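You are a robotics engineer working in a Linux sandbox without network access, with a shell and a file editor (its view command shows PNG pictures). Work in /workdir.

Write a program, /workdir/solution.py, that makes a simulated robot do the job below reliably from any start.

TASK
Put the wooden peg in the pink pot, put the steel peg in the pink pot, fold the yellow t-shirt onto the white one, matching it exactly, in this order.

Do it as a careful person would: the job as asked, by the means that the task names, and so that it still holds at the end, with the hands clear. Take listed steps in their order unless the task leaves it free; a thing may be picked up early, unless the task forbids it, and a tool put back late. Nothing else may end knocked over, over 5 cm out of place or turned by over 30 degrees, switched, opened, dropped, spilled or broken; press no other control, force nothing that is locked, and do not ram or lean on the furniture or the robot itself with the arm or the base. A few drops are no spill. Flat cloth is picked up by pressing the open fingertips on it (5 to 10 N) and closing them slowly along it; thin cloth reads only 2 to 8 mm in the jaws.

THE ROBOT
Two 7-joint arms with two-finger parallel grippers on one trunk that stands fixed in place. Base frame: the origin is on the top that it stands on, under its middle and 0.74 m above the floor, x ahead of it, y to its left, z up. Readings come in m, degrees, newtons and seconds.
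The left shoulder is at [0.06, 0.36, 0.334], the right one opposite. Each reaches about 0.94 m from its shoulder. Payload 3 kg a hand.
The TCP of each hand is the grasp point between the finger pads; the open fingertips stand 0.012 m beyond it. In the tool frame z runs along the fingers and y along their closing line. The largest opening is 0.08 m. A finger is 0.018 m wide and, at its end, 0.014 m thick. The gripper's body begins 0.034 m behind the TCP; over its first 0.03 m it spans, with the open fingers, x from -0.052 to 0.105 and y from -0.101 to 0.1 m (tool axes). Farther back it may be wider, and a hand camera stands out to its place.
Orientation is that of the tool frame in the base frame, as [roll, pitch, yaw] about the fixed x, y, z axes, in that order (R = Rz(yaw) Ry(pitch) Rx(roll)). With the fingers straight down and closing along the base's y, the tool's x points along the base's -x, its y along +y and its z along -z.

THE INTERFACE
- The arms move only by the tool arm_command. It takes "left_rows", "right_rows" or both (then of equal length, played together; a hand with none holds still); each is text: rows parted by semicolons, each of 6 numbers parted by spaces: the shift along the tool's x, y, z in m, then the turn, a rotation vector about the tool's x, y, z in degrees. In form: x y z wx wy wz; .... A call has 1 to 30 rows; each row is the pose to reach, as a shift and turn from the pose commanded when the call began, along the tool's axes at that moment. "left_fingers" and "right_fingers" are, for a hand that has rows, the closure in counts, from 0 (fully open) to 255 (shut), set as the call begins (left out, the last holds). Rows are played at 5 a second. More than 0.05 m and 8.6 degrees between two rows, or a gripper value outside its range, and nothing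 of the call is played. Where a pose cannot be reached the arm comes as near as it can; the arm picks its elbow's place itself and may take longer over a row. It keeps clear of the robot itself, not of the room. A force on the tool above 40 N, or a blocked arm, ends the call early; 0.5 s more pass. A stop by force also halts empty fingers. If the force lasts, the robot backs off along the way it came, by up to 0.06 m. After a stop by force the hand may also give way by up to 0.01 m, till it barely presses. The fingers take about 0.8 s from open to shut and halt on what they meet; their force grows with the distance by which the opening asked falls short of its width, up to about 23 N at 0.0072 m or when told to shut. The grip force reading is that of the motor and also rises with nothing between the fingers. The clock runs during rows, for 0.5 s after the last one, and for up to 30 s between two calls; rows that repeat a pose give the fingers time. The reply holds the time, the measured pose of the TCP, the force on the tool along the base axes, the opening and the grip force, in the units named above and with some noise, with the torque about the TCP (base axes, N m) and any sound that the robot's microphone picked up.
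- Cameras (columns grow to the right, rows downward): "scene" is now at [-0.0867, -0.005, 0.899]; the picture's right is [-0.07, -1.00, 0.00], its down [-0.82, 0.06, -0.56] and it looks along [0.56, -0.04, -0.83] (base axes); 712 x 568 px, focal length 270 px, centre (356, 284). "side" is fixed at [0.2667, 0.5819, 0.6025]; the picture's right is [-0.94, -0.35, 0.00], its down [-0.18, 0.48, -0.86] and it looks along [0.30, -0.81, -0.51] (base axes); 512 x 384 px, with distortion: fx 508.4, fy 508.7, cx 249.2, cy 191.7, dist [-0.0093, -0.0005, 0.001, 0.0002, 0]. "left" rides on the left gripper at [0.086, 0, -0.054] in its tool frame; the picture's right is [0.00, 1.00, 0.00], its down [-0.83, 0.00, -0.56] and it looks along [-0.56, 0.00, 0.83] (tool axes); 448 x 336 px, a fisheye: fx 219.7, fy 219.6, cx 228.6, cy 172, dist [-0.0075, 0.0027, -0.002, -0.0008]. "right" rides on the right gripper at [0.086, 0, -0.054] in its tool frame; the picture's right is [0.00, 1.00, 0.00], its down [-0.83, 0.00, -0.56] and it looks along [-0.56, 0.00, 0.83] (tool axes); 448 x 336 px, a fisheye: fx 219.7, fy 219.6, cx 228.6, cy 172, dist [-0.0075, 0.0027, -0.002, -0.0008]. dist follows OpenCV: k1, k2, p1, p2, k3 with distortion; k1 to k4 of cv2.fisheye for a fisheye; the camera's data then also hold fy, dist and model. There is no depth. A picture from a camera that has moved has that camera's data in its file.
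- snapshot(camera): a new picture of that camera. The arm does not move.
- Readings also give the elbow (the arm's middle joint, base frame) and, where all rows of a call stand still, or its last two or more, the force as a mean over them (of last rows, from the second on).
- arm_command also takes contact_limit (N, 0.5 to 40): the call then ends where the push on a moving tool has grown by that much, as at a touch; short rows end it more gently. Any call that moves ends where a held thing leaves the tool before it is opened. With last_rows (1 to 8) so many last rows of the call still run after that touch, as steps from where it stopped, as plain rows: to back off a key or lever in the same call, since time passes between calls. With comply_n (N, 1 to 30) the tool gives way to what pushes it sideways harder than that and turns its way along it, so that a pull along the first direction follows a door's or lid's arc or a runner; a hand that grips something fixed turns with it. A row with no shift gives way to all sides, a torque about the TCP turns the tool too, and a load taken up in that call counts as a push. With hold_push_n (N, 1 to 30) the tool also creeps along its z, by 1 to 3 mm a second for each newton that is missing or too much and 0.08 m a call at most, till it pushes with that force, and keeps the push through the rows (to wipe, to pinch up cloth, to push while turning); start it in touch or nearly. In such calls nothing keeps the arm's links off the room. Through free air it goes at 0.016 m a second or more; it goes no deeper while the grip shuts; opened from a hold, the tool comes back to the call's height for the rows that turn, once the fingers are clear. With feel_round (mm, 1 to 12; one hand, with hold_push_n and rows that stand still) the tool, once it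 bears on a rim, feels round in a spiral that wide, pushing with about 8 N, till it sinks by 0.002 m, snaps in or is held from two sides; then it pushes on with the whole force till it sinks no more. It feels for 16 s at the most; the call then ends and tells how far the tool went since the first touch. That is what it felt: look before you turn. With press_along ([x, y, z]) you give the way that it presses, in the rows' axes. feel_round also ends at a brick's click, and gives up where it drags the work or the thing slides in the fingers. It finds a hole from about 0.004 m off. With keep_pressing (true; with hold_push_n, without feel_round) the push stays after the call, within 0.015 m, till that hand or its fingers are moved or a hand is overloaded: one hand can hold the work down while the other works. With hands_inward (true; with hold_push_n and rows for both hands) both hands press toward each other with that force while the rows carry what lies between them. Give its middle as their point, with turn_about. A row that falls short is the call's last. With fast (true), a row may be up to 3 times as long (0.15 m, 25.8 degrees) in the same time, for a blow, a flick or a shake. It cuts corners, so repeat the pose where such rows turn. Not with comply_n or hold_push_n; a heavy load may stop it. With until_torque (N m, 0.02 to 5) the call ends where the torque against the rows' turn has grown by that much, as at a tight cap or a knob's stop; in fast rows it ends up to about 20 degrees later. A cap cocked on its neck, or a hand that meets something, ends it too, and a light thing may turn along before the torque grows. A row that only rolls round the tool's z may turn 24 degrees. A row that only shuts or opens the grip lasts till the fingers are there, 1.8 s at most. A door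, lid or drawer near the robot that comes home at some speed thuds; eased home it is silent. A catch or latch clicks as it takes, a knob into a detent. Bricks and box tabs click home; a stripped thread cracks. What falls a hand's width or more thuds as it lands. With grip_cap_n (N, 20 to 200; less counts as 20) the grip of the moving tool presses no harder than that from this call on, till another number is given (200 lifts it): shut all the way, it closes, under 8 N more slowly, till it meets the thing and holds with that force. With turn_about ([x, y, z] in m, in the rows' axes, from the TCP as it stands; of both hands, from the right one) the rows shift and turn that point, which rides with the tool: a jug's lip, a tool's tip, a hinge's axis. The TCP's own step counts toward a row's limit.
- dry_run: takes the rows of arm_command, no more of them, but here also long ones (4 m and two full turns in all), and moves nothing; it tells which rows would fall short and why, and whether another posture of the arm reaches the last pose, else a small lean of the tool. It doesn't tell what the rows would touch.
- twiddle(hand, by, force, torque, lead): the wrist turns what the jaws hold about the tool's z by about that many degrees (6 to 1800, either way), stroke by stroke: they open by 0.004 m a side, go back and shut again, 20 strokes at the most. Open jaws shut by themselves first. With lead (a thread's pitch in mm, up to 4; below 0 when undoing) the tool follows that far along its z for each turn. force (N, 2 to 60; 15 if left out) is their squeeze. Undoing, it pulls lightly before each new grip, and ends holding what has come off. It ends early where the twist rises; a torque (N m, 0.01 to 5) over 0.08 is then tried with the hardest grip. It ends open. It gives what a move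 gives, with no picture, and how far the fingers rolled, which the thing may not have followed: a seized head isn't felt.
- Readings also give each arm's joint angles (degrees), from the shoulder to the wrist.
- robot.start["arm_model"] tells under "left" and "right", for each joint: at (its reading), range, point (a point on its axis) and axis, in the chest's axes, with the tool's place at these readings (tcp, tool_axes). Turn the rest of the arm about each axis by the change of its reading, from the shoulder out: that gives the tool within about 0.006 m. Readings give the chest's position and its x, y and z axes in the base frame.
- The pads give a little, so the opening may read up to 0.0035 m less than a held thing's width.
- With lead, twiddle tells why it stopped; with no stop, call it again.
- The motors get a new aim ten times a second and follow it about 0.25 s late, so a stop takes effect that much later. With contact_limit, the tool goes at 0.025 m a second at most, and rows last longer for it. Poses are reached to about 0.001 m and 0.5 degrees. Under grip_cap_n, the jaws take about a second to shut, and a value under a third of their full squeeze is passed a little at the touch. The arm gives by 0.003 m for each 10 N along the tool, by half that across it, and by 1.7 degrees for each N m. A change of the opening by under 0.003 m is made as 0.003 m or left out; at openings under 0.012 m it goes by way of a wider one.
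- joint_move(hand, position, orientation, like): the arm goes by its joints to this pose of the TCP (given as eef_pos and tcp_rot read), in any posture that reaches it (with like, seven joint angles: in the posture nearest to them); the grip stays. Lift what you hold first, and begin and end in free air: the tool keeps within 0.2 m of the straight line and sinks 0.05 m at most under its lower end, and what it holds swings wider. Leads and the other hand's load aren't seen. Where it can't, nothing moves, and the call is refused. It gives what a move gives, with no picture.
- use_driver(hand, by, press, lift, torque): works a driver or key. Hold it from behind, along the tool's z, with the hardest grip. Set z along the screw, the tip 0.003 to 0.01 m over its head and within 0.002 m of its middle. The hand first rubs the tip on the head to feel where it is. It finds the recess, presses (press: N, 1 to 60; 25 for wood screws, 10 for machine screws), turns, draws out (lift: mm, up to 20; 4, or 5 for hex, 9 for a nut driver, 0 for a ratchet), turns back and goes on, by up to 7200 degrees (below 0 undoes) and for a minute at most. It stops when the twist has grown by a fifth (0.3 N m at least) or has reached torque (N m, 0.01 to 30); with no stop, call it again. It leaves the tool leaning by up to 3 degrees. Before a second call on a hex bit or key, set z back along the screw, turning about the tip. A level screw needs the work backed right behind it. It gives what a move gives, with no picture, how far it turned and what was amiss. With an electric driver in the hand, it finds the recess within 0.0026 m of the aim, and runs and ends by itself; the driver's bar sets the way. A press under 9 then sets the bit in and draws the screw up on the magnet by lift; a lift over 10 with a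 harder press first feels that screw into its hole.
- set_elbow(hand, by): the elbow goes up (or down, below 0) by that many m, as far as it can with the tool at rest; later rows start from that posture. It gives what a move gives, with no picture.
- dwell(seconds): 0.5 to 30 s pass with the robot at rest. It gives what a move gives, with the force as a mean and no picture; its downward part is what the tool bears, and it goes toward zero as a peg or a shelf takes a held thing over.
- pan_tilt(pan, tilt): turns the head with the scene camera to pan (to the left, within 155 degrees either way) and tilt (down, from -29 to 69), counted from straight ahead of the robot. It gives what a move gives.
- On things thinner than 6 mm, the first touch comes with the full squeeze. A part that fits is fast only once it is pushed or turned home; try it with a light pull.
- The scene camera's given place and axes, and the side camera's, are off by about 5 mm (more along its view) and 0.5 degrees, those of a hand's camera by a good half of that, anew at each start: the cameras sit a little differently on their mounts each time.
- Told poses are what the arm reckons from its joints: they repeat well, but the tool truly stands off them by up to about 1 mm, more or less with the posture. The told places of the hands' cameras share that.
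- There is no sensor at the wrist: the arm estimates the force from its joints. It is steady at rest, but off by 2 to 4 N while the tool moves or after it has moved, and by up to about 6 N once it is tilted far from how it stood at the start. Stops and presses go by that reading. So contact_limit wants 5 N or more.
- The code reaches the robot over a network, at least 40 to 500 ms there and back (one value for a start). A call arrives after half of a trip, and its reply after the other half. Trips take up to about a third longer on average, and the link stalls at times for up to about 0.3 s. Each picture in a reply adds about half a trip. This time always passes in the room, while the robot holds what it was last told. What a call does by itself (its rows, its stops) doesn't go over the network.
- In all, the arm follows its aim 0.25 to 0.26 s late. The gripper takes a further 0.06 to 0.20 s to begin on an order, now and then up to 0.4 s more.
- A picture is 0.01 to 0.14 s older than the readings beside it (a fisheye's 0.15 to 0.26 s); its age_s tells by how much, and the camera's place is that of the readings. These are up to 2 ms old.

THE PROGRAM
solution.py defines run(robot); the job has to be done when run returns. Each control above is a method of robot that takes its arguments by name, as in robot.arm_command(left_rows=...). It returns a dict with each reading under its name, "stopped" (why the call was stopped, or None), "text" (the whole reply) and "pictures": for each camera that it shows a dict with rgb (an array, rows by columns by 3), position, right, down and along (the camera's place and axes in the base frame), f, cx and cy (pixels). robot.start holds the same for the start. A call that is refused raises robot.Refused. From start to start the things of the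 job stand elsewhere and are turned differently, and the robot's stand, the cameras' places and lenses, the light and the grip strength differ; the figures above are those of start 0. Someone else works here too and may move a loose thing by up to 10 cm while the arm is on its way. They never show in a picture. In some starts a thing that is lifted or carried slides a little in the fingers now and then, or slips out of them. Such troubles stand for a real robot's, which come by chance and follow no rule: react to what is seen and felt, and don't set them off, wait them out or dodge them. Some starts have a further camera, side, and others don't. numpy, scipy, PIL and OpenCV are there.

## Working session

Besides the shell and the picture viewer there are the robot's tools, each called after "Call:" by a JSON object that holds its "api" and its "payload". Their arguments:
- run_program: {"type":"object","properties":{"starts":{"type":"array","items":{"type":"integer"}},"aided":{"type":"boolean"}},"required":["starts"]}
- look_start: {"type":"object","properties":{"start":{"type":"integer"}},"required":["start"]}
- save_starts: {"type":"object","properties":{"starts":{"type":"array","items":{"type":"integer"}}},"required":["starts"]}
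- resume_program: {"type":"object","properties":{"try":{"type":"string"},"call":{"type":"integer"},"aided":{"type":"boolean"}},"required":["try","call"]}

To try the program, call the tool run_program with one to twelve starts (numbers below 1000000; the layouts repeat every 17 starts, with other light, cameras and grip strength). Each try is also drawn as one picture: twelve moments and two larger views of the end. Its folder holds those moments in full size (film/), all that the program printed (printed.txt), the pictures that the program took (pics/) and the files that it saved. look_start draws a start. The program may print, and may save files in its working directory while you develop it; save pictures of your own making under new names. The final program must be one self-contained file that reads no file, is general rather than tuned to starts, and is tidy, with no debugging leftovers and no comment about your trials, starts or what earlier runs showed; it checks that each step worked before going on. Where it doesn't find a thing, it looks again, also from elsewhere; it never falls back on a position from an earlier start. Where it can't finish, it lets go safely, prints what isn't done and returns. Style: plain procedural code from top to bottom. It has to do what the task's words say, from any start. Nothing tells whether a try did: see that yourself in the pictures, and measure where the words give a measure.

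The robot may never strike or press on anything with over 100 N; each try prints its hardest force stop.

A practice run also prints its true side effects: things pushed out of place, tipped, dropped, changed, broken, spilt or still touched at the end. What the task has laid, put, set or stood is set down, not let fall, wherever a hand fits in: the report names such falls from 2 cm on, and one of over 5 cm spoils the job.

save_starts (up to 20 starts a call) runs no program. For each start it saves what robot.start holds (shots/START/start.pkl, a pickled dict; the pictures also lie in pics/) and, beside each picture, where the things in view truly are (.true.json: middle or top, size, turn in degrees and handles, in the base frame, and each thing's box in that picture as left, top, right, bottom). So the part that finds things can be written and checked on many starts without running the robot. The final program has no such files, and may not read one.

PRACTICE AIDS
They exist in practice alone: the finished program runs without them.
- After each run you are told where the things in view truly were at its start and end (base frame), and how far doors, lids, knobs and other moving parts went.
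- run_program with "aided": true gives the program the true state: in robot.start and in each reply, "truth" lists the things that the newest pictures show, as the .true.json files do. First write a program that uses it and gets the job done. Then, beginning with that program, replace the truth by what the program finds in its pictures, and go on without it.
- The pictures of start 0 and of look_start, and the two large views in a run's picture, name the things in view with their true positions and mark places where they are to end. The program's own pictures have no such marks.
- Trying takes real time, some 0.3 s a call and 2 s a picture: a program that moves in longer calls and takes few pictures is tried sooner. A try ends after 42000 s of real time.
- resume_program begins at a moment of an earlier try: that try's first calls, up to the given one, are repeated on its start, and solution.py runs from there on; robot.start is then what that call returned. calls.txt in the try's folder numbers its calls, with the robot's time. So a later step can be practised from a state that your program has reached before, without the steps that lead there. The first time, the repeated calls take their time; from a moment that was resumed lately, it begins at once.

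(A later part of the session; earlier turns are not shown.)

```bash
    ranges = {"yellow": (28, 68, 0.46), "teal": (150, 215, 0.2), "blue": (180, 240, 0.16), "pink": (305, 355, 0.22)}
    hue, saturation, value = cv2.split(cv2.cvtColor(image.astype(np.float32) / 255, cv2.COLOR_RGB2HSV))
    return np.any([(hue > low) & (hue < high) & (saturation > least) & (value > 0.11) for low, high, least in map(ranges.get, names)], axis=0)


def tints(view, blur):
    """Lightness, greenness and blueness as logarithms, so that the light and the colour cast only add a constant."""
    red, green, blue = cv2.split(np.log(cv2.GaussianBlur(view, (0, 0), blur) + 4))
    return (red + green + blue) / 3, green - 0.75 * red - 0.25 * blue, blue - red


def feet_mask():
    return within(SHOULDER["left"], 0.1) | within(SHOULDER["right"], 0.1) | within(MAST, 0.06)


def pile_mask(middle, angle):
    return hull_mask(placed(mirrored([PILE_SIZE / 2, -PILE_SIZE / 2]), middle, angle))


def find_shirt(cam, z=0.005):
    view, clear = top_view(cam, z)
    yellow = morph(coloured(view, "yellow") & S["near"], cv2.MORPH_OPEN, 0.002)
    for cloth in blobs(yellow, 0.008)[:1]:
        whole = ndimage.binary_fill_holes(morph(cloth, cv2.MORPH_CLOSE, 0.004))
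        if (whole & clear).sum() > 0.9 * whole.sum():
            return {"mask": whole, "points": GRID[whole], "middle": GRID[whole].mean(0), "area": whole.sum() * CELL ** 2,
                    "print": morph(whole & coloured(view, "teal"), cv2.MORPH_OPEN, 0.002).sum() * CELL ** 2}


def find_table(cams, shirt):
    """The surface that the robot stands on and that has the colour found around the shirt."""
    ring = morph(shirt["mask"], cv2.MORPH_DILATE, 0.07) & ~morph(shirt["mask"], cv2.MORPH_DILATE, 0.03)
    top = shirt["mask"].copy()
    for cam in cams:
        view, clear = top_view(cam, 0.0)
        if (ring & clear).sum() > 500:
            light, green, blue = (tint - np.median(tint[ring & clear]) for tint in tints(view, 2.5))
            top |= clear & (np.abs(green) < 0.028) & (np.abs(blue) < 0.16) & (light > -0.7)
    return hull_mask(np.vstack([GRID[blobs(morph(top, cv2.MORPH_OPEN, 0.024), 0)[0]], MAST, *SHOULDER.values()]))


def find_tubs(cam):
    """Large blue things that stand on the table."""
    view, clear = top_view(cam, 0.07)
    parts = blobs(morph(coloured(view, "blue") & clear, cv2.MORPH_OPEN, 0.02), 0.01)
    return [part for part in parts if S["table"][part].mean() > 0.2]


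def find_pot(cam):
    """The middle of the pot's rim, and how much of its bottom is covered."""
    view, clear = top_view(cam, POT_TOP)
    for part in blobs(morph(coloured(view, "pink") & S["near"], cv2.MORPH_OPEN, 0.004), 0.003):
        middle, radius = cv2.minEnclosingCircle(GRID[part].astype(np.float32))
        if 0.9 < radius / POT_RADIUS < 1.4 and hull_mask(GRID[part]).sum() * CELL ** 2 > 0.75 * np.pi * POT_RADIUS ** 2:
            middle = middle + unit(heading(np.subtract(middle, cam["position"][:2]))) * max(0, radius - POT_RADIUS)
            return {"middle": middle, "covered": (within(middle, 0.04) & ~coloured(view, "pink")).sum() * CELL ** 2}


def find_peg(cam, kind):
    """A small, slim thing on the bare table: wooden if it is browner than the table, else steel."""
    view, clear = top_view(cam, PEG_HEIGHT / 2)
    light, _, blue = tints(view, 1.0)
    large = blobs(morph(coloured(view, "pink", "blue", "yellow"), cv2.MORPH_CLOSE, 0.004), 0.0025)
    pile = morph(pile_mask(S["pile"]["middle"], S["pile"]["angle"]), cv2.MORPH_DILATE, 0.04)
    bare = morph(S["table"] & clear & ~np.any([feet_mask(), pile, *large], axis=0), cv2.MORPH_ERODE, 0.006)
    if not bare.any():
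        return None
    relief = sum(weight * np.maximum(morph(tint, cv2.MORPH_TOPHAT, 0.016), morph(tint, cv2.MORPH_BLACKHAT, 0.016))
                 for tint, weight in ((light, 1.0), (blue, 1.2)))
    pegs = []
    for part in blobs(morph((relief > 1.5 * np.median(relief[bare]) + 0.09) & bare, cv2.MORPH_CLOSE, 0.004), 0.0004):
        angle = heading(np.linalg.eigh(np.cov(GRID[part].T))[1][:, 1])
        low, high = np.percentile(local(GRID[part], 0, angle), [1, 99], axis=0)
        length, width = high - low
        around = morph(part, cv2.MORPH_DILATE, 0.012) & ~part
        brown = blue[part].mean() - np.median(blue[around]) < -0.1
        if 0.052 < length < 0.095 and width < 0.038 and brown == (kind == "wooden") and bare[around].mean() > 0.7:
            pegs.append({"middle": placed((low + high) / 2, 0, angle), "angle": angle, "score": relief[part].mean() - 8 * abs(length - 0.074)})
    return max(pegs, key=lambda peg: peg["score"], default=None)


def find_pile(cam):
    """The white shirt, a little bluer than the table: its middle and the heading away from its collar."""
    view, clear = top_view(cam, PILE_TOP - 0.008)
    light, _, blue = tints(view, 1.5)
    plain = S["table"] & clear & ~feet_mask() & ~morph(coloured(view, "pink", "blue", "yellow"), cv2.MORPH_DILATE, 0.002)
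    if plain.sum() < 10000:
        return None
    blue = np.clip(blue - np.percentile(blue[plain], 35), -0.03, 0.12) * plain
    contrast = 1.5 * cv2.blur(blue, (80, 80)) - cv2.blur(blue, (170, 170)) / (cv2.blur(plain.astype(np.float32), (170, 170)) + 0.05)
    middle = GRID[np.unravel_index(np.argmax(np.where(plain, contrast, -1)), plain.shape)]
    inner, outer = np.median(blue[within(middle, 0.07) & plain]), np.median(blue[within(middle, 0.22) & ~within(middle, 0.14) & plain])
    for white in blobs(morph(plain & within(middle, 0.19) & (blue > (inner + outer) / 2), cv2.MORPH_OPEN, 0.008), 0.025)[:1]:
        middle, angle, size = box_of(GRID[hull_mask(GRID[white])], 0, 45)
        angle += 90 * (size[0] < size[1])
        along, across = cv2.split(local(GRID, middle, angle))
        rough = np.hypot(*np.gradient(light))
        back, front = (rough[(np.abs(along - s) < 0.03) & (np.abs(across) < 0.05)].mean() for s in (-0.065, 0.065))
        if inner - outer > 0.025 and np.abs(np.sort(size)[::-1] - PILE_SIZE).max() < 0.035:
            return {"middle": middle, "angle": wrap(angle + 180 * (front > back))}


def find_hem(shirt):
    """The end of the outline that is square and as wide as the body: its corners and the heading into the shirt."""
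    ends = []
    for angle in np.arange(0, 360, 2.0):
        points = local(shirt["points"][::3], 0, angle)
        start = np.percentile(points[:, 0], 0.5)
        end = points[points[:, 0] < start + 0.14]
        low, high = np.percentile(end[:, 1], [0.5, 99.5])
        fill = 3 * len(end) * CELL ** 2 / (0.142 * (high - low + 0.004))
        ends.append((fill - 2 * max(0, abs(high - low - SHIRT_WIDTH) - 0.015), angle, start))
    score, angle, start = max(ends)
    points = local(shirt["points"], 0, angle)
    points = points[points[:, 0] < start + 0.06]
    corners = [points[np.argsort(points[:, 0] - side * points[:, 1])[:6]].mean(0) + [-0.003, side * 0.003] for side in (1, -1)]
    return {"score": score, "angle": wrap(angle), "corners": placed(corners, 0, angle)}


def body_frame(shirt, hem):
    """The middle of the hem, the heading from there to the collar, and the shirt's length."""
    middle = hem["corners"].mean(0)
    points = local(shirt["points"], middle, hem["angle"])
    length = np.percentile(points[:, 0], 99.9)
    body = [(s, span(points, 1, s).mean()) for s in np.arange(0.04, 0.2, 0.02)]
    neck = (length, np.percentile(points[points[:, 0] > length - 0.022, 1], [2, 98]).mean())
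    slope, offset = np.polyfit(*np.transpose(body + [neck] * 4), 1)
    return placed([0, offset], middle, hem["angle"]), hem["angle"] + np.degrees(np.arctan(slope)), length


def search(find, hand, place, height, yaw=-90):
    """Looks for a thing from over a place and, failing that, from higher up and from around it."""
    for shift, up, turn in (((0, 0), 0, 0), ((0, 0), 0.2, 90), ((-0.05, 0.15), 0.25, 90), ((-0.05, -0.15), 0.25, 90), ((-0.15, 0), 0.3, 0)):
        thing = find(look(hand, np.add(place, shift), min(height + up, 0.6), wrap(yaw + turn, 181)))
        if thing is not None:
            return thing
        say("   not found from", shift, up, turn)


def need(thing, trouble):
    """Passes a thing or a success on, or else ends the job with that trouble."""
    if not thing:
        raise RuntimeError(trouble)
    return thing


def survey():
    """Finds the shirt, the table, what stands on it and the pile."""
    S["near"] = within(np.array([0.3, 0]), 0.65)
    for x, y in ((0.43, 0.26), (0.33, 0.2), (0.5, 0.33)):
        travel({h: camera_pose(h, np.array([x, SIDE[h] * y]), 0.55, 0) for h in HANDS}, 0.08)
        cams = [snap(h) for h in HANDS]
        seen = lambda find: next((thing for thing in map(find, cams) if thing), None)
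        S["shirt"] = seen(find_shirt)
        if S["shirt"]:
            S["table"] = find_table(cams, S["shirt"])
            S["pile"] = seen(find_pile)
            if S["pile"]:
                S["near"] = morph(S["table"], cv2.MORPH_DILATE, 0.03)
                S["tubs"] = seen(find_tubs) or []
                return sorted(cams, key=lambda cam: -distance(cam["position"], S["pile"]["middle"]))
    raise RuntimeError("the yellow shirt or the pile was not found")
E
cat > dev/c_plan.py <<'E'


# ---------------------------------------------------------------- choosing places

def room_around(masks):
    """For each cell, the distance to the nearest of the masks; below zero inside them."""
    taken = np.any(masks, axis=0)
    return (ndimage.distance_transform_edt(~taken) - ndimage.distance_transform_edt(taken)) * CELL


def map_room(*more):
    """Where hands can go low, and where cloth can lie."""
    tall = [feet_mask(), within(S["pot"]["middle"], POT_RADIUS), *S["tubs"]]
    S["hand room"] = room_around(tall)
    S["cloth room"] = room_around([~S["table"], *tall, *more])


def reach_cost(hand, places, z=0.0):
    radius = distance(places, SHOULDER[hand])
    nearest = 0.345 if z < 0.1 else 0.27
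    return 0.02 * (radius - 0.55) ** 2 + 2 * np.maximum(0, nearest - radius) ** 2 + 6 * np.maximum(0, radius - 0.76) ** 2


def bump_cost(places, closing, camera):
    """How far a low hand's body and camera would come too near to standing things."""
    parts = [unit(closing) * k for k in (-0.075, -0.035, 0.035, 0.075)] + [camera * 0.08]
    return sum(4 * np.maximum(0, 0.05 - S["hand room"][cells(places + part)]) ** 2 for part in parts)


def grip_cost(places, closing, z):
    """Of two hands at their places: reach, standing things, and the arms' crossing."""
    apart = np.reshape(places["left"] - places["right"], (-1, 2))[0]
    outward = unit(closing + 90) * np.sign(unit(closing + 90) @ apart)
    cost = 0.1 * max(0, 0.3 * np.linalg.norm(apart) - apart[1]) ** 2
    for hand in HANDS:
        cost = cost + reach_cost(hand, places[hand], z) + (z < 0.1) * bump_cost(places[hand], closing, SIDE[hand] * outward)
    return cost


def place_cost(origins, angle, outline, grips):
    """Of cloth with that outline and of the grips on it: (left hand's point, right hand's, closing heading, height, may swap)."""
    at = lambda point: origins + placed(point, 0, angle)
    cost = sum(10 * np.maximum(0, 0.015 - S["cloth room"][cells(at(point))]) ** 2 for point in outline)
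    for a, b, closing, z, either in grips:
        ways = [(a, b), (b, a)] if either else [(a, b)]
        cost = cost + np.min([grip_cost({"left": at(left), "right": at(right)}, angle + closing, z) for left, right in ways], axis=0)
    return cost


def best_place(angles, outline, grips, extra=lambda origins, angle: 0):
    """The origin and heading on the table that cost least."""
    origins = GRID[::5, ::5][S["table"][::5, ::5]]
    costs = np.array([place_cost(origins, angle, outline, grips) + extra(origins, angle) for angle in angles])
    i, j = np.unravel_index(costs.argmin(), costs.shape)
    say("   place", origins[j].round(3), angles[i], "cost %.4f" % costs.min())
    return origins[j], float(angles[i])


def side_by_side(s, half, z):
    return (s, half), (s, -half), 0, z, False


def spreading_place():
    """Where the hands end when they lay the shirt down by its sleeves, and the way they go."""
    outline = mirrored([(0.035, 0), (0.035, 0.12), (0.02, 0.23), (-0.08, 0.17), (-0.17, 0.16), (-0.26, 0.16), (-0.34, 0.14), (-0.26, 0)])
    half = SLEEVE_SPAN / 2 - 0.022
    return best_place(np.arange(-60, 61, 5), outline, [side_by_side(0, half, 0), side_by_side(-0.34, half, 0.4), side_by_side(-0.23, HEM_GRIP, 0)])


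def turning_place():
    """Where the hem can be laid so that each hand reaches both of its corners."""
    outline = mirrored([(0, 0), (0, 0.16), (0.1, 0.16), (0.2, 0.16), (0.28, 0.2), (0.34, 0.18), (0.35, 0.08)])
    grips = [side_by_side(0, HEM_GRIP, 0), side_by_side(0, -HEM_GRIP, 0), side_by_side(0.3, -HEM_GRIP, 0.4)]
    return best_place(np.arange(70, 111, 5), outline, grips)


def folding_place():
    """Where the flat shirt can lie with all grips of its folds in reach."""
    outline = mirrored([(0, 0), (0, 0.156), (0.08, 0.156), (0.16, 0.156), (0.26, 0.21), (0.35, 0.225), (0.39, 0.14), (SHIRT_LENGTH, 0.05)])
    grips = [side_by_side(0, HEM_GRIP, 0), side_by_side(0.42, HEM_GRIP, 0.48), side_by_side(0, PACKET_GRIP, 0), side_by_side(0.39, PACKET_GRIP, 0)]
    grips += [((0.016, side * 0.156), (0.36, side * 0.21), 90, 0, True) for side in (1, -1)]
    return best_place(np.arange(-60, 71, 3), outline, grips)


def stacking_place(pile, side):
    """Where the pile, pushed from one side, is in the reach of both hands."""
    outline = mirrored([(s, 0.08) for s in (-0.1, 0, 0.1)])
    grips = [side_by_side(0.1, PACKET_GRIP, 0.12), side_by_side(-0.13, PACKET_GRIP, 0.3)]
    lengths = np.arange(0.04, 0.42, 0.01)[:, None]
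    options = []
    for turn in np.arange(-18, 19, 2):
        angle = pile["angle"] + turn
        way = unit(angle - 90 * side) * lengths
        cost = place_cost(pile["middle"] + way, angle, outline, grips) + 0.008 * lengths[:, 0] + 3e-6 * turn ** 2
        cost += sum(place_cost(pile["middle"] + way * part, angle, outline, []) for part in (0.25, 0.5, 0.75))
        options.append((cost.min(), tuple(pile["middle"] + way[cost.argmin()]), angle))
    say("   stack", min(options))
    return {"middle": np.array(min(options)[1]), "angle": min(options)[2]}


def resting_place(fold, angle):
    """Where the folded shirt can wait, not far from where its fold lies."""
    outline = mirrored([(s, t) for s in (0, 0.08, 0.16, 0.23) for t in (0, 0.105)])
    extra = lambda origins, a: 0.02 * distance(origins, fold) ** 2 + 1e-6 * (a - angle) ** 2
    return best_place(angle + np.arange(-30, 31, 5), outline, [side_by_side(0, PACKET_GRIP, 0)], extra)


def assign(a, b, closing):
    """Which hand takes which of two points."""
    return min({"left": a, "right": b}, {"left": b, "right": a}, key=lambda places: grip_cost(places, closing, 0))


def best_hand(*places):
    return min(HANDS, key=lambda hand: sum(reach_cost(hand, place) for place in places))
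E
cat > dev/d_pegs.py <<'E'


# ---------------------------------------------------------------- the pegs

def free_yaw(hand, place, yaws):
    """Of some yaws, the one that keeps the hand clear of standing things and turns it least."""
    cost = lambda yaw: bump_cost(place, yaw + 90, -unit(yaw)) + 1e-3 * twist_cost(hand, yaw, place) + 2e-6 * abs(yaw - S["aim"][hand][3])
    return min((wound(hand, yaw, place) for yaw in yaws), key=cost)


def grasp_peg(hand, kind, peg):
    """Takes the peg across its middle and lifts it. Gives the height of the grip, or None."""
    map_room()
    for _ in range(4):
        yaw = free_yaw(hand, peg["middle"], [peg["angle"], peg["angle"] + 180])
        at = lambda z: {hand: [*peg["middle"], z, yaw, 0, 0]}
        travel(at(0.1), 0.08)
        seen = find_peg(snap(hand), kind)
        say("   hover", kind, peg, seen, truth(kind))
        if seen is None:
            return None
        steady = distance(seen["middle"], peg["middle"]) < 0.012 and abs(wrap(seen["angle"] - yaw, 180)) < 20
        peg = S[kind] = seen
        if steady:
            break
    yaw += wrap(peg["angle"] - yaw, 180)
    height = 0.0145 if bump_cost(peg["middle"], yaw + 90, -unit(yaw)) == 0 else 0.02
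    if move([at(0.042)], 0.05, 0.12) and move([at(height)], contact_limit=8):
        play(rows_in_place([hand], 5), 0)
    tell("peg shut")
    held = 0.008 < jaws(hand) < 0.028
    move([shifted([hand], (0, 0), 0.066)], None if held else 0.05, 0.12)
    return height if held and jaws(hand) > 0.008 else None


def set_in_pot(hand, height, below):
    """Carries the held peg over the pot and sets it down inside, across the one below. True if it got there."""
    first = S["aim"][hand][3] if below is None else below + 90
    S["hand room"] = room_around([feet_mask(), *S["tubs"]])
    pot = S["pot"]
    for _ in range(4):
        yaw = free_yaw(hand, pot["middle"], first + np.arange(0, 360, 15 if bump_cost(pot["middle"], first + 90, -unit(first)) else 180))
        at = lambda z: {hand: [*pot["middle"], z, yaw, 0, 0]}
        move([at(height + 0.066)], speed=0.15)
        if jaws(hand) < 0.008:
            return False
        seen = find_pot(snap(hand))
        say("   over", pot, seen, truth("pink"))
        if seen is None:
            move([at(0.24)])
            seen = need(find_pot(snap(hand)), "the pot was lost from sight")
        steady = distance(seen["middle"], pot["middle"]) < 0.012
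        pot = S["pot"] = seen
        if steady:
            break
    move([at(height + 0.06)], speed=0.1)
    move([at(height + 0.005 + (0 if below is None else PEG_HEIGHT - 0.002))], contact_limit=6)
    tell("peg down")
    inside = jaws(hand) > 0.008 and measured(hand)[2] < height + 0.032
    if inside or jaws(hand) < 0.008:
        play(rows_in_place([hand], 4), 0.032)
    move([at(0.1)], speed=0.12)
    return inside


def put_peg(kind, cams, below):
    """Puts a peg in the pot and sees it lie there. Gives the heading along which it lies."""
    find = lambda cam: find_peg(cam, kind)
    place = next((peg for peg in map(find, cams) if peg), S["pot"])["middle"]
    hand = best_hand(place, S["pot"]["middle"])
    covered, lifted = S["covered"], False
    for _ in range(6):
        if jaws(hand) > 0.028 or jaws(hand) < 0.008:
            peg = search(find, hand, place, 0.3, wrap(S["aim"][hand][3]))
            if peg is None and not lifted:
                break
            height = peg and grasp_peg(hand, kind, peg)
            place = S.get(kind, S["pot"])["middle"]
            lifted = lifted or bool(height)
        set_down = height and set_in_pot(hand, height, below)
        if 0.008 < jaws(hand) < 0.028:
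            continue
        yaw = S["aim"][hand][3]
        S["pot"] = need(search(find_pot, hand, S["pot"]["middle"], 0.3, yaw), "the pot was not found")
        say("   in pot?", kind, set_down, S["pot"], covered, truth(kind))
        if lifted and S["pot"]["covered"] > (0.0003 if set_down else covered + 0.0002) and (set_down or peg is None):
            S["covered"] = S["pot"]["covered"]
            return yaw
    raise RuntimeError("the %s peg was not found or could not be taken" % kind)
E
cat > dev/e_shirt.py <<'E'


# ---------------------------------------------------------------- handling cloth

def see_shirt(place, height=0.57, z=0.005):
    shirt = S["shirt"] = need(search(lambda cam: find_shirt(cam, z), "left", place, height), "the yellow shirt was not found")
    say("see: area %.4f print %.4f" % (shirt["area"], shirt["print"]), truth("yellow"))
    tell("see")
    return shirt


def pinch(edges, into, yaws, opening=0.038, bite=0.022, floor=0.0, least=0.001, scoop=True, hover=0.12):
    """Presses the open fingertips on the cloth's edge and closes them along it. True if every hand has cloth."""
    hands = list(edges)
    at = lambda z: {h: [*(edges[h] + unit(into) * (bite - opening / 2)), floor + TIP + z, yaws[h], 0, 0] for h in hands}
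    if not travel(at(hover), opening):
        return False
    for attempt in range(3):
        play(rows_to([at(0)], 0.025, rows_to([at(0.016)], 0.03 if attempt else 0.22)), opening)
        tell("pressed")
        push = {h: S["reply"][h + "_wrist_force"][2] for h in hands}
        shift = {h: np.array([*unit(into) * (opening / 2 - 0.004) * scoop, np.clip((push[h] - 9) * 0.0003, -0.002, 0.004)]) for h in hands}
        if not play(rows_in_place(hands, 4, shift), 0):
            play(rows_in_place(hands, 4), 0)
        tell("shut")
        hands = [h for h in hands if jaws(h) < least]
        if not hands or attempt == 2:
            break
        bite, opening = bite + 0.01, opening + 0.006
        play(rows_to([shifted(hands, (0, 0), 0.016)], 0.08, rows_in_place(hands, 3)), opening)
    return holding(edges)


def holding(hands):
    return all(0.001 <= jaws(h) < 0.025 for h in hands)


def let_go(hands, wipe=(0, 0), opening=0.04):
    """Opens the jaws, strokes the pinched edge flat and rises."""
    rows = rows_to([shifted(hands, wipe, 0.01)], 0.08, rows_in_place(hands, 4))
    rows = rows_to([{h: eased(h, [*pose[:2], pose[2] + 0.1, pose[3], 0, 0]) for h, pose in rows[-1].items()}], after=rows)
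    if not play(rows, opening):
        move([shifted(hands, (0, 0), 0.1)], opening)


def carry(legs, speed=0.22):
    """Carries cloth along. True if every hand got to the end with it."""
    move(legs, speed=speed)
    tell("carried")
    return holding(legs[-1]) and all(np.linalg.norm(measured(h)[:3] - pose[:3]) < 0.03 for h, pose in legs[-1].items())


def put_down():
    """Lowers whatever the hands still hold to the table before they open."""
    hands = [h for h in HANDS if holding([h])]
    if hands:
        low = {h: eased(h, [*S["aim"][h][:2], 0.07, S["aim"][h][3], 0, 0]) for h in hands if S["aim"][h][2] > 0.07}
        if low and all(S["table"][cells(pose[:2])] for pose in low.values()):
            move([low], speed=0.12)
    for hand in HANDS:
        if jaws(hand) < 0.03 or S["aim"][hand][2] < 0.1:
            let_go([hand], opening=0.05)


# ---------------------------------------------------------------- laying the shirt flat

def outward_yaws(across):
    return {"left": across - 180, "right": across}


def spread(shirt):
    """Takes the two points farthest apart, draws them apart in the air and lays the shirt down."""
    hull = cv2.convexHull(shirt["points"].astype(np.float32))[:, 0].astype(float)
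    gaps = distance(hull[:, None], hull[None])
    a, b = hull[list(np.unravel_index(gaps.argmax(), gaps.shape))]
    ends = assign(a, b, heading(a - b) + 90)
    across = wrap(heading(ends["left"] - ends["right"]) - 90) + 90
    end, angle = spreading_place()
    at = lambda s, z: pair(end + unit(angle) * s, angle + 90, SLEEVE_SPAN / 2 - 0.022, z)
    if not pinch({h: ends[h] - SIDE[h] * 0.022 * unit(across) for h in HANDS}, across - 90, outward_yaws(across), 0.05, 0.025, scoop=False, hover=0.15):
        return False
    lift = {h: S["aim"][h] + [*(SIDE[h] * 0.02 * unit(across)), 0.08, 0, 0, 0] for h in HANDS}
    if not carry([lift, at(-0.28, 0.41), at(-0.34, 0.38), at(0, 0.035)]):
        return False
    let_go(HANDS, unit(angle) * 0.02, 0.05)
    S["shirt"]["middle"] = end - unit(angle) * 0.12
    return True


def print_in_sight():
    """Whether the head's camera sees the print on the shirt that hangs by its hem."""
    cam = snap("scene")
    middle = (S["aim"]["left"] + S["aim"]["right"])[:3] / 2 - [0, 0, 0.3]
    column, row = project(cam, middle).astype(int)
    count = coloured(cam["rgb"], "teal")[max(row - 14, 0):row + 14, max(column - 18, 0):column + 18].sum()
    say("   print pixels", count)
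    return count > 12


def hang_out(hem, turned):
    """Hangs the shirt by its hem. Lays it back up for folding or, if it faces the wrong way, aside for the hands to change corners."""
    corners = dict(zip(HANDS, hem["corners"]))
    across = wrap(heading(corners["left"] - corners["right"]) - 90) + 90
    if not -25 < across < 205:
        corners, across = dict(zip(HANDS, hem["corners"][::-1])), wrap(across + 90) + 90
    half = min(HEM_GRIP, distance(*hem["corners"]) / 2 - 0.006)
    origin, angle = folding_place()
    at = lambda s, z, tilt=0: pair(origin + unit(angle) * s, angle + 90, half, z, tilt)
    if not pinch({h: corners[h] - SIDE[h] * 0.014 * unit(across) for h in HANDS}, hem["angle"], outward_yaws(across), 0.035, 0.02):
        return None
    if not carry([shifted(HANDS, unit(hem["angle"]) * 0.08, 0.2), at(0.25, 0.48), at(0.42, 0.48, 10)]):
        return None
    if turned is True or turned is None and print_in_sight():
        outcome, legs = "flat", [at(0.42, 0.44, 10), at(0.24, 0.25), at(0.07, 0.07), at(0, 0.025)]
    else:
        start = (origin + unit(angle) * 0.3, angle + 90)
        origin, angle = turning_place()
        at = lambda s, z: pair(origin + unit(angle) * s, angle - 90, half, z)
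        halfway = pair((start[0] + origin + unit(angle) * 0.15) / 2, (start[1] + angle - 90) / 2, half, 0.48)
        outcome, legs = "aside", [halfway, at(0.28, 0.46), at(0.3, 0.33), at(0.06, 0.07), at(0, 0.024)]
    if not carry(legs):
        return None
    let_go(HANDS, unit(angle) * -0.02)
    S["shirt"]["middle"] = origin + unit(angle) * 0.2
    return outcome


def lay_flat():
    """Works the shirt until it lies open and back up. Gives it with its frame."""
    outcome = None
    for _ in range(12):
        shirt = see_shirt(S["shirt"]["middle"])
        hem = find_hem(shirt)
        origin, angle, length = body_frame(shirt, hem)
        say("   hem score %.3f length %.3f" % (hem["score"], length), origin.round(3), angle, outcome)
        is_open = hem["score"] > 0.9 and shirt["area"] > 0.126 and length > SHIRT_LENGTH - 0.035
        if outcome == "flat" and is_open and shirt["print"] < 0.0005:
            return shirt, origin, angle, length
        if hem["score"] > 0.85 and shirt["area"] > 0.06:
            known = True if outcome == "aside" else False if outcome == "flat" and is_open else None
            outcome = hang_out(hem, known)
        else:
            outcome = spread(shirt) and "spread"
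        if not outcome:
            put_down()
    raise RuntimeError("the shirt could not be laid flat")


# ---------------------------------------------------------------- folding

def fold_over(edges, goals, toward, end_z, **grip):
    """Pinches the edge points and turns them over onto the goal points."""
    away = {h: edges[h] - edges.get(other(h), SHOULDER[other(h)]) for h in edges}
    cost = lambda h, yaw: 0.1 * (twist_cost(h, yaw, edges[h]) + twist_cost(h, yaw, goals[h])) + unit(yaw) @ unit(heading(away[h]))
    yaws = {h: min((wound(h, toward + turn, edges[h]) for turn in (90, -90)), key=lambda yaw: cost(h, yaw)) for h in edges}
    if not pinch(edges, toward, yaws, **grip):
        return False
    starts = {h: S["aim"][h] for h in edges}
    ends = {h: goals[h] - unit(toward) * (unit(toward) @ (starts[h][:2] - edges[h]) + 0.004) for h in edges}

    def arc(h, part):
        z = starts[h][2] + (end_z - starts[h][2]) * part + 0.375 * distance(ends[h], starts[h]) * np.sin(np.pi * part)
        return eased(h, [*(starts[h][:2] + (ends[h] - starts[h][:2]) * (1 - np.cos(np.pi * part)) / 2), z, yaws[h], 0, 0])

    steps = max(8, int(max(distance(goals[h], edges[h]) for h in edges) / 0.028))
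    parts = np.insert(np.linspace(0, 1, steps + 1)[1:], -1, 1 - 0.33 / steps)
    done = carry([{h: arc(h, part) for h in edges} for part in parts], 0.245)
    let_go(edges, unit(toward) * 0.02) if done else put_down()
    return done


def fold_sides(shirt, origin, angle, length):
    """Turns each side with its sleeve onto the back, the hem's end a little narrower. Gives the strip, or None."""
    for side in (1, -1):
        for attempt in range(3):
            points = local(shirt["points"], origin, angle) * [1, side]
            hem = np.array([span(points, 0, min(0.13, span(points, 1, 0.025)[1] - 0.02))[0] + 0.016, span(points, 1, 0.025)[1]])
            sleeve = np.array([length - 0.065, span(points, 1, length - 0.065, 0.004)[1]])
            if attempt and points[:, 1].max() > sleeve[1] + 0.02:
                sleeve = points[np.argmax(points[:, 1] - (points[:, 0] < 0.2))]
            creases = (P("hem_crease", 0.085), PILE_SIZE[1] / 2 - 0.002)
            moves = [(placed(point * [1, side], origin, angle), placed([point[0], side * (2 * crease - point[1])], origin, angle), point[1] - crease)
                     for point, crease in zip((hem, sleeve), creases)]
            say("   side", side, hem, sleeve)
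            hands = {h: moves[place is not moves[0][0]] for h, place in assign(moves[0][0], moves[1][0], angle + 90).items()}
            hands = {h: job for h, job in hands.items() if job[2] > 0.03}
            if not hands:
                break
            if attempt == 2:
                return None
            if not fold_over({h: job[0] for h, job in hands.items()}, {h: job[1] for h, job in hands.items()}, angle - 90 * side, 0.024):
                put_down()
            shirt = see_shirt(origin + unit(angle) * 0.21, 0.5)
    return shirt


def fold_half(strip, origin, angle):
    """Turns the hem onto the shoulders, a little short of them. Gives the packet, or None."""
    points = local(strip["points"], origin, angle)
    low, high = (np.mean([span(points, 1, s).mean() for s in stretch]) for stretch in ((0.02, 0.04, 0.06), (0.3, 0.33, 0.36)))
    neck = span(points, 0, high, 0.07)[1]
    edges = {h: placed([span(points, 0, low + SIDE[h] * PACKET_GRIP)[0], low + SIDE[h] * PACKET_GRIP], origin, angle) for h in HANDS}
    goals = {h: placed([neck - P("short", 0.03), high + SIDE[h] * PACKET_GRIP], origin, angle) for h in HANDS}
    if not fold_over(edges, goals, angle, 0.032, opening=0.04, bite=0.024, floor=0.002):
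        put_down()
    return see_packet(origin + unit(angle) * 0.32, angle)


def see_packet(place, angle, floor=0.0):
    """The folded shirt's outline and rectangle; the heading runs from its fold into it."""
    packet = see_shirt(place, 0.42, floor + 0.015)
    packet["middle"], packet["angle"], packet["size"] = box_of(packet["points"], angle, 15)
    packet["neat"] = np.abs(packet["size"] - PILE_SIZE).max() < 0.03 and packet["area"] > 0.88 * np.prod(packet["size"])
    say("   packet", packet["middle"].round(3), packet["angle"], packet["size"].round(3), "fill %.3f" % (packet["area"] / np.prod(packet["size"])), packet["neat"])
    return packet


def fold_shirt():
    """Gives the shirt folded to the pile's size, back up."""
    for _ in range(3):
        shirt, origin, angle, length = lay_flat()
        strip = fold_sides(shirt, origin, angle, length)
        if strip:
            packet = fold_half(strip, origin, angle)
            if packet["size"][0] > 0.38 and packet["size"][1] < 0.22:
                packet = fold_half(packet, origin, angle)
            if packet["neat"]:
                return packet
    raise RuntimeError("the shirt did not fold neatly")


# ---------------------------------------------------------------- stacking

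def take_fold(packet, floor=0.0):
    """Pinches all layers of the folded shirt near both ends of its fold."""
    middle, angle = packet["middle"], packet["angle"]
    points = local(packet["points"], middle, angle)
    across = wrap(angle, 180) + 90
    edges = [placed([span(points, 0, t)[0], t], middle, angle) for t in (PACKET_GRIP, -PACKET_GRIP)]
    edges = dict(zip(HANDS, sorted(edges, key=lambda edge: -edge @ unit(across))))
    return pinch(edges, angle, outward_yaws(across), P("fw", 0.052), P("fbite", 0.03), floor + 0.004, least=0.0032, scoop=floor == 0)


def draw_back(packet):
    """Draws the folded shirt along the table to where it is out of the pile's way."""
    fold = packet["middle"] - unit(packet["angle"]) * packet["size"][0] / 2
    place, angle = resting_place(fold, packet["angle"])
    if distance(place, fold) < 0.02:
        return packet
    if take_fold(packet):
        carry([shifted(HANDS, unit(packet["angle"]) * -0.02, 0.014), *(pair(place + unit(angle) * 0.012, angle + 90, PACKET_GRIP, z) for z in (0.03, 0.024))], 0.15)
    let_go(HANDS, unit(angle) * -0.02, 0.045)
    return {"middle": place + unit(angle) * 0.11, "angle": angle}


def push_pile(pile, goal, tilt):
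    """Slides the pile with the open fingertips against the long side of its lowest shirt."""
    way = heading(goal["middle"] - pile["middle"])
    side = np.sign(np.sin(np.radians(pile["angle"] - way)))
    hand = best_hand(S["home"]["middle"])
    travel({other(hand): parked(other(hand))})

    def at(part, angle, gap, z):
        place = placed([0, side * (PILE_SIZE[1] / 2 + gap)], pile["middle"] + (goal["middle"] - pile["middle"]) * part, angle)
        return {hand: [*place, z, wound(hand, angle + 90 * side, S["home"]["middle"]), -tilt, 0]}

    along = pile["angle"] + np.clip(wrap(way + 90 * side - pile["angle"]), -20, 20)
    z = P("push_z", 0.0165)
    travel(at(0, pile["angle"], 0.05, 0.16), 0.08)
    if move([at(0, pile["angle"], 0.042, 0.04)]) and move([at(0, pile["angle"], 0.04, z)], speed=0.06):
        move([at(0, pile["angle"], 0.013, z), at(0.2, along, 0.013, z), at(0.8, along, 0.013, z), at(1, goal["angle"], 0.013, z + 0.001)], speed=0.08)
    tell("pushed")
    back = unit(goal["angle"] + 90 * side) * 0.025
    move([shifted([hand], back, 0.006), shifted([hand], 2 * back, 0.15)])


def see_pile(place):
    pile = need(search(find_pile, "left", place, 0.42), "the pile was not found")
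    say("   pile", pile, truth("folded white"), truth("folded blue"))
    return pile


def lay_on(pile, packet, floor=0.0):
    """Hangs the folded shirt by its fold and lays it on the pile, collar first, which turns it front up."""
    if not take_fold(packet, floor):
        return False
    length = packet["size"][0]
    hang, touch, end = length - 0.015, P("touch", -0.132), length / 2 - 0.021
    at = lambda s, z: pair(pile["middle"] + unit(pile["angle"]) * s, pile["angle"] + 90, PACKET_GRIP, PILE_TOP + TIP + z)
    lift = [shifted(HANDS, unit(packet["angle"]) * s, z) for s, z in ((0.03, 0.1), (0.11, 0.21), (0.13, 0.27 - floor))]
    bulge = P("bulge", 0.014)
    if not carry(lift + [at(touch - 0.02, hang + 0.04)], 0.15):
        return False
    if not carry([at(touch, hang), at((touch + end) / 2 + bulge, hang / 2 + bulge), at(end - 0.015, 0.035), at(end, 0.016)], 0.12):
        return False
    let_go(HANDS, unit(pile["angle"]) * 0.02, 0.05)
    return True


def misfit(packet, pile):
    """How far the shirt sticks out over the pile's edges, and how far it falls short of them."""
    low, high = np.percentile(local(packet["points"], pile["middle"], pile["angle"]), [0.2, 99.8], axis=0)
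    over = np.concatenate([high, -low]) - np.tile(PILE_SIZE / 2, 2)
    say("   misfit", over.round(3))
    return over.max(), -over.min()


def stack(packet):
    """Brings the pile within reach of both hands, lays the shirt on it and pushes it back. True if the shirt matches it."""
    home = S["home"] = see_pile(S["pile"]["middle"])
    side = SIDE[best_hand(home["middle"])]
    map_room()
    goal = stacking_place(home, side)
    lane = pile_mask(home["middle"], home["angle"]) | pile_mask(goal["middle"], goal["angle"])
    map_room(morph(hull_mask(GRID[lane]), cv2.MORPH_DILATE, 0.015))
    packet = draw_back(packet)
    pile = home
    for _ in range(3):
        if distance(pile["middle"], goal["middle"]) > 0.04:
            push_pile(pile, goal, 15)
            pile = S["away"] = see_pile(goal["middle"])
    packet = see_packet(packet["middle"], packet["angle"])
    laid = lay_on(pile, packet)
    if not laid:
        put_down()
    packet = see_packet(pile["middle"], pile["angle"] + 180, PILE_TOP)
    out, short = misfit(packet, pile)
    snap("side") if "side" in S["robot"].start["pictures"] else None  # DEBUG
    return_pile(pile, packet)
    return laid and packet["neat"] and packet["print"] > 0.0005 and out < 0.018 and short < 0.025


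def return_pile(pile, packet):
    """Pushes the pile back to where it stood, following it by the shirt on top."""
    for _ in range(3):
        if distance(pile["middle"], S["home"]["middle"]) < 0.025:
            S["away"] = None
            return
        push_pile(pile, S["home"], 32)
        before, packet = packet, see_packet(S["home"]["middle"], S["home"]["angle"] + 180, PILE_TOP)
        pile = S["away"] = {"middle": pile["middle"] + packet["middle"] - before["middle"], "angle": pile["angle"] + wrap(packet["angle"] - before["angle"])}
        say("   back", pile, S["home"], truth("folded white"), truth("folded blue"))


# ---------------------------------------------------------------- the job

def run(robot):
    S.update(robot=robot, reply=robot.start, moving=[], away=None, covered=0.0, table=np.ones(GRID.shape[:2], bool))
    S["aim"] = {hand: measured(hand) for hand in HANDS}
    todo = ["put the wooden peg in the pot", "put the steel peg in the pot", "fold the yellow shirt", "match it to the white one"]
    try:
        cams = survey()
        pots = [pot for pot in map(find_pot, cams) if pot]
        S["pot"] = need(pots[0] if pots else search(find_pot, "left", cams[0]["position"][:2], 0.45), "the pot was not found")
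        say("survey", S["pile"], S["pot"], len(S["tubs"]))
        below = None
        for kind in ("wooden", "steel"):
            below = put_peg(kind, cams, below)
            todo.pop(0)
        if P("pegs_only", False): return  # DEBUG
        map_room(pile_mask(S["pile"]["middle"], S["pile"]["angle"]))
        packet = fold_shirt()
        todo.pop(0)
        need(stack(packet), "the shirt does not lie squarely on the pile")
        todo.pop(0)
    except (RuntimeError, robot.Refused) as trouble:
        say("TROUBLE", trouble, __import__("traceback").format_exc())
        print("Stopped:", trouble)
        put_down()
    travel({hand: parked(hand) for hand in HANDS}, 0.08)
    if S["away"]:
        todo.append("push the pile back to its place")
    print("Not done: " + "; ".join(todo) if todo else "Done.")
    tell("end")
E
cat > dev/z_debug.py <<'E'


import os, time, pickle
T0 = time.time()
try:
    KEY = int(os.getcwd().split("start")[-1])
except ValueError:
    KEY = -1


def P(name, default):
    return VARIANTS.get(KEY, {}).get(name, VARIANTS.get("all", {}).get(name, default))


def say(*a):
    with open("log.txt", "a") as f:
        print(*a, file=f)


def tell(tag=""):
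    r = S["reply"]
    say("[%s] t=%.1f real=%.0f" % (tag, r["time_s"], time.time() - T0),
        *["| %s %s F%s w%.4f" % (h[0], " ".join("%.3f" % v if i < 3 else "%.0f" % v for i, v in enumerate(measured(h))), r[h + "_wrist_force"], r[h + "_gripper_width"]) for h in HANDS])


def remarks(reply):
    return [x[:300] for x in reply["text"].split("\n") if not x.startswith(("left_", "right_", "time_s", "chest", "head", "truth"))][:3]


def keep(camera, reply):
    S["snap"] = reply
    S["n"] = S.get("n", 0) + 1
    pickle.dump(dict(cam=reply["pictures"][camera], truth=reply.get("truth"), tag=camera, aim=dict(S["aim"]), t=reply["time_s"]), open("shot%03d_%s.pkl" % (S["n"], camera), "wb"))
    say("   shot %d %s" % (S["n"], camera))
    return reply


def truth(name):
    for t in S.get("snap", {}).get("truth", None) or []:
        if t["name"].startswith(name):
            return {k: v for k, v in t.items() if k not in ("box", "size", "foot_top_z", "name")}
E
cat > dev/build.py <<'E'
"""build.py 'VARIANTS dict' -> solution.py with logging;  build.py final -> without."""
import sys,re,ast
src="".join(open('/workdir/dev/'+f).read() for f in ('a_base.py','b_see.py','c_plan.py','d_pegs.py','e_shirt.py'))
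if sys.argv[1]=='final':
    src="".join(l for l in src.splitlines(True) if not re.match(r'\s*(say|tell)\(',l) and '# DEBUG' not in l)
    src=re.sub(r'\bP\("\w+", ([^()]+)\)',r'\1',src)
    src=src.replace('keep(camera, S["robot"].snapshot(camera=camera))','S["robot"].snapshot(camera=camera)')
else:
    src+=open('/workdir/dev/z_debug.py').read()+"\n\nVARIANTS = "+sys.argv[1]+"\n"
ast.parse(src); open('/workdir/solution.py','w').write(src)
E
python3 dev/build.py '{"all":{"pegs_only":True}}'; wc -l solution.py; python3 -m pyflakes solution.py 2>&1 | head
cat > dev/t8.py <<'E'
import sys,pickle,glob,json,os; sys.path[:0]=['/workdir','/workdir/dev']
runs=[os.path.abspath(r) for r in sys.argv[1:]]
os.chdir('/tmp')
import solution as M
from solution import *
M.say=print
from mont import mont
ims=[]
for r in runs:
    D=[pickle.load(open(f,'rb')) for f in sorted(glob.glob(f'{r}/shot*.pkl'))[:2]]
    cams=[d['cam'] for d in D]; it=iter(cams*3)
    M.travel=lambda *a:True; M.snap=lambda h: next(it)
    t0=time.time()
    cams=survey(); S['pot']=[p for p in map(find_pot,cams) if p][0]
    print(r,S['pile'],S['pot'],len(S['tubs']),[[find_peg(c,k) is not None for c in cams] for k in('wooden','steel')],'%.1fs'%(time.time()-t0))
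    map_room(pile_mask(S["pile"]["middle"], S["pile"]["angle"]))
    v=top_view(D[0]['cam'],0)[0][...,::-1].astype(np.uint8).copy()
    cv2.drawContours(v,cv2.findContours((S['cloth room']>0).astype(np.uint8),1,1)[0],-1,(0,0,255),1)
    def draw(pts,o,a,col): cv2.polylines(v,[np.stack(cells(placed(pts,o,a))[::-1],-1).astype(np.int32)],True,col,2)
    sym=lambda p:p+[(s,-t) for s,t in p[::-1]]
    o,a=spreading_place(); draw(sym([(0.035,0.12),(0.02,0.23),(-0.08,0.16),(-0.25,0.156)]),o,a,(255,255,0))
    o,a=turning_place(); draw(sym([(0,0.156),(0.2,0.16),(0.3,0.2),(0.33,0.1)]),o,a,(255,0,255))
    o,a=folding_place(); draw(sym([(0,0.156),(0.24,0.156),(0.26,0.21),(0.35,0.23),(0.425,0.05)]),o,a,(0,160,0))
    map_room(); g=stacking_place(S['pile'],1); draw(sym([(-.115,.095),(.115,.095)]),g['middle'],g['angle'],(255,0,0))
    lane = pile_mask(S['pile']["middle"], S['pile']["angle"]) | pile_mask(g["middle"], g["angle"])
    map_room(morph(hull_mask(GRID[lane]), cv2.MORPH_DILATE, 0.015))
    o,a=resting_place(o+unit(a)*0.205,a); draw(sym([(0,.095),(.22,.095)]),o,a,(0,0,0))
    print('%.1fs'%(time.time()-t0))
    ims.append(np.ascontiguousarray(v[::-1,::-1][50:560,50:780]))
mont(ims,'/workdir/v/m.png',3,440)
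E
python3 dev/t8.py runs/010_start10{0,1,2,3,4,6,9} runs/010_start110
```

```text
1078 solution.py
python3.13: No module named pyflakes
/workdir/runs/010_start100 {'middle': array([0.63436832, 0.35268445]), 'angle': np.float64(-43.0)} {'middle': array([ 0.077615  , -0.09211685]), 'covered': np.float64(0.000256)} 1 [[True, True], [False, True]] 1.8s
   place [0.51 0.07] -50 cost 0.0013
   place [ 0.39 -0.02] 105 cost 0.0044
   place [0.22 0.  ] 45 cost 0.0466
   stack (np.float64(0.002581203397063415), (np.float64(0.5184285976829636), np.float64(0.22835431922163504)), np.float64(-43.0))
   place [ 0.3  -0.06] 50.0 cost 0.0018
3.4s
/workdir/runs/010_start101 {'middle': array([0.55739061, 0.53544446]), 'angle': np.float64(1.0)} {'middle': array([ 0.49183941, -0.21054225]), 'covered': np.float64(0.0)} 1 [[True, True], [False, True]] 1.6s
   place [0.5  0.11] -55 cost 0.0011
   place [ 0.45 -0.04] 95 cost 0.0030
   place [ 0.27 -0.07] 33 cost 0.0077
   stack (np.float64(0.004357746532554384), (np.float64(0.5390730252874733), np.float64(0.1859241229063105)), np.float64(-3.0))
   place [ 0.29 -0.1 ] 43.0 cost 0.0020
3.5s
/workdir/runs/010_start102 {'middle': array([0.55705457, 0.4554164 ]), 'angle': np.float64(-3.0)} {'middle': array([ 0.45285593, -0.30890659]), 'covered': np.float64(0.0)} 1 [[True, True], [True, True]] 1.7s
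   place [ 0.54 -0.22] 35 cost 0.0013
   place [ 0.45 -0.04] 95 cost 0.0030
   place [ 0.28 -0.04] 27 cost 0.0097
   stack (np.float64(0.0036471662767208583), (np.float64(0.5343940779970577), np.float64(0.19640578077964765)), np.float64(-5.0))
   place [ 0.45 -0.06] 7.0 cost 0.0009
3.6s
/workdir/runs/010_start103 {'middle': array([0.54339864, 0.56226465]), 'angle': np.float64(-4.0)} {'middle': array([ 0.50599998, -0.15099999]), 'covered': np.float64(0.0)} 1 [[True, True], [True, True]] 1.7s
   place [0.49 0.09] -60 cost 0.0011
   place [ 0.45 -0.04] 95 cost 0.0030
   place [ 0.26 -0.07] 39 cost 0.0077
   stack (np.float64(0.004500963893518302), (np.float64(0.5175887441777167), np.float64(0.19316595080504972)), np.float64(-4.0))
   place [ 0.29 -0.11] 49.0 cost 0.0020
3.6s
/workdir/runs/010_start104 {'middle': array([0.54469626, 0.58980107]), 'angle': np.float64(1.0)} {'middle': array([ 0.47375277, -0.2692357 ]), 'covered': np.float64(0.0)} 1 [[True, True], [True, True]] 1.7s
   place [0.48 0.09] -60 cost 0.0012
   place [ 0.45 -0.04] 95 cost 0.0030
   place [ 0.27 -0.05] 27 cost 0.0099
   stack (np.float64(0.004780999109884787), (np.float64(0.5237618806451227), np.float64(0.19034925902167976)), np.float64(-3.0))
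   place [ 0.42 -0.04] -3.0 cost 0.0014
3.6s
/workdir/runs/010_start106 {'middle': array([0.53479327, 0.54643311]), 'angle': np.float64(9.0)} {'middle': array([ 0.51466352, -0.22458988]), 'covered': np.float64(0.0)} 1 [[False, True], [True, True]] 1.6s
   place [0.51 0.12] -50 cost 0.0011
   place [ 0.45 -0.04] 95 cost 0.0030
   place [ 0.28 -0.07] 33 cost 0.0068
   stack (np.float64(0.004631583447349755), (np.float64(0.5546809372037667), np.float64(0.16695388353956397)), np.float64(3.0))
   place [ 0.31 -0.12] 43.0 cost 0.0019
3.4s
/workdir/runs/010_start109 {'middle': array([0.55805002, 0.5561345 ]), 'angle': np.float64(1.0)} {'middle': array([ 0.50311071, -0.19720665]), 'covered': np.float64(0.0)} 1 [[True, True], [True, True]] 1.6s
   place [0.5  0.11] -55 cost 0.0011
   place [ 0.45 -0.04] 95 cost 0.0030
   place [ 0.28 -0.07] 33 cost 0.0070
   stack (np.float64(0.0045229085798056635), (np.float64(0.5386857136332678), np.float64(0.1866415747415217)), np.float64(-3.0))
   place [ 0.29 -0.1 ] 43.0 cost 0.0020
3.6s
/workdir/runs/010_start110 {'middle': array([0.55283611, 0.51655934]), 'angle': np.float64(6.0)} {'middle': array([ 0.47753649, -0.24871135]), 'covered': np.float64(0.0)} 1 [[True, True], [True, True]] 1.6s
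   place [0.5  0.09] -55 cost 0.0011
   place [ 0.45 -0.04] 95 cost 0.0030
   place [ 0.27 -0.05] 27 cost 0.0096
   stack (np.float64(0.004341258334620593), (np.float64(0.5528361070055042), np.float64(0.17655933768113435)), np.float64(0.0))
   place [ 0.38 -0.06] 2.0 cost 0.0016
3.5s
```

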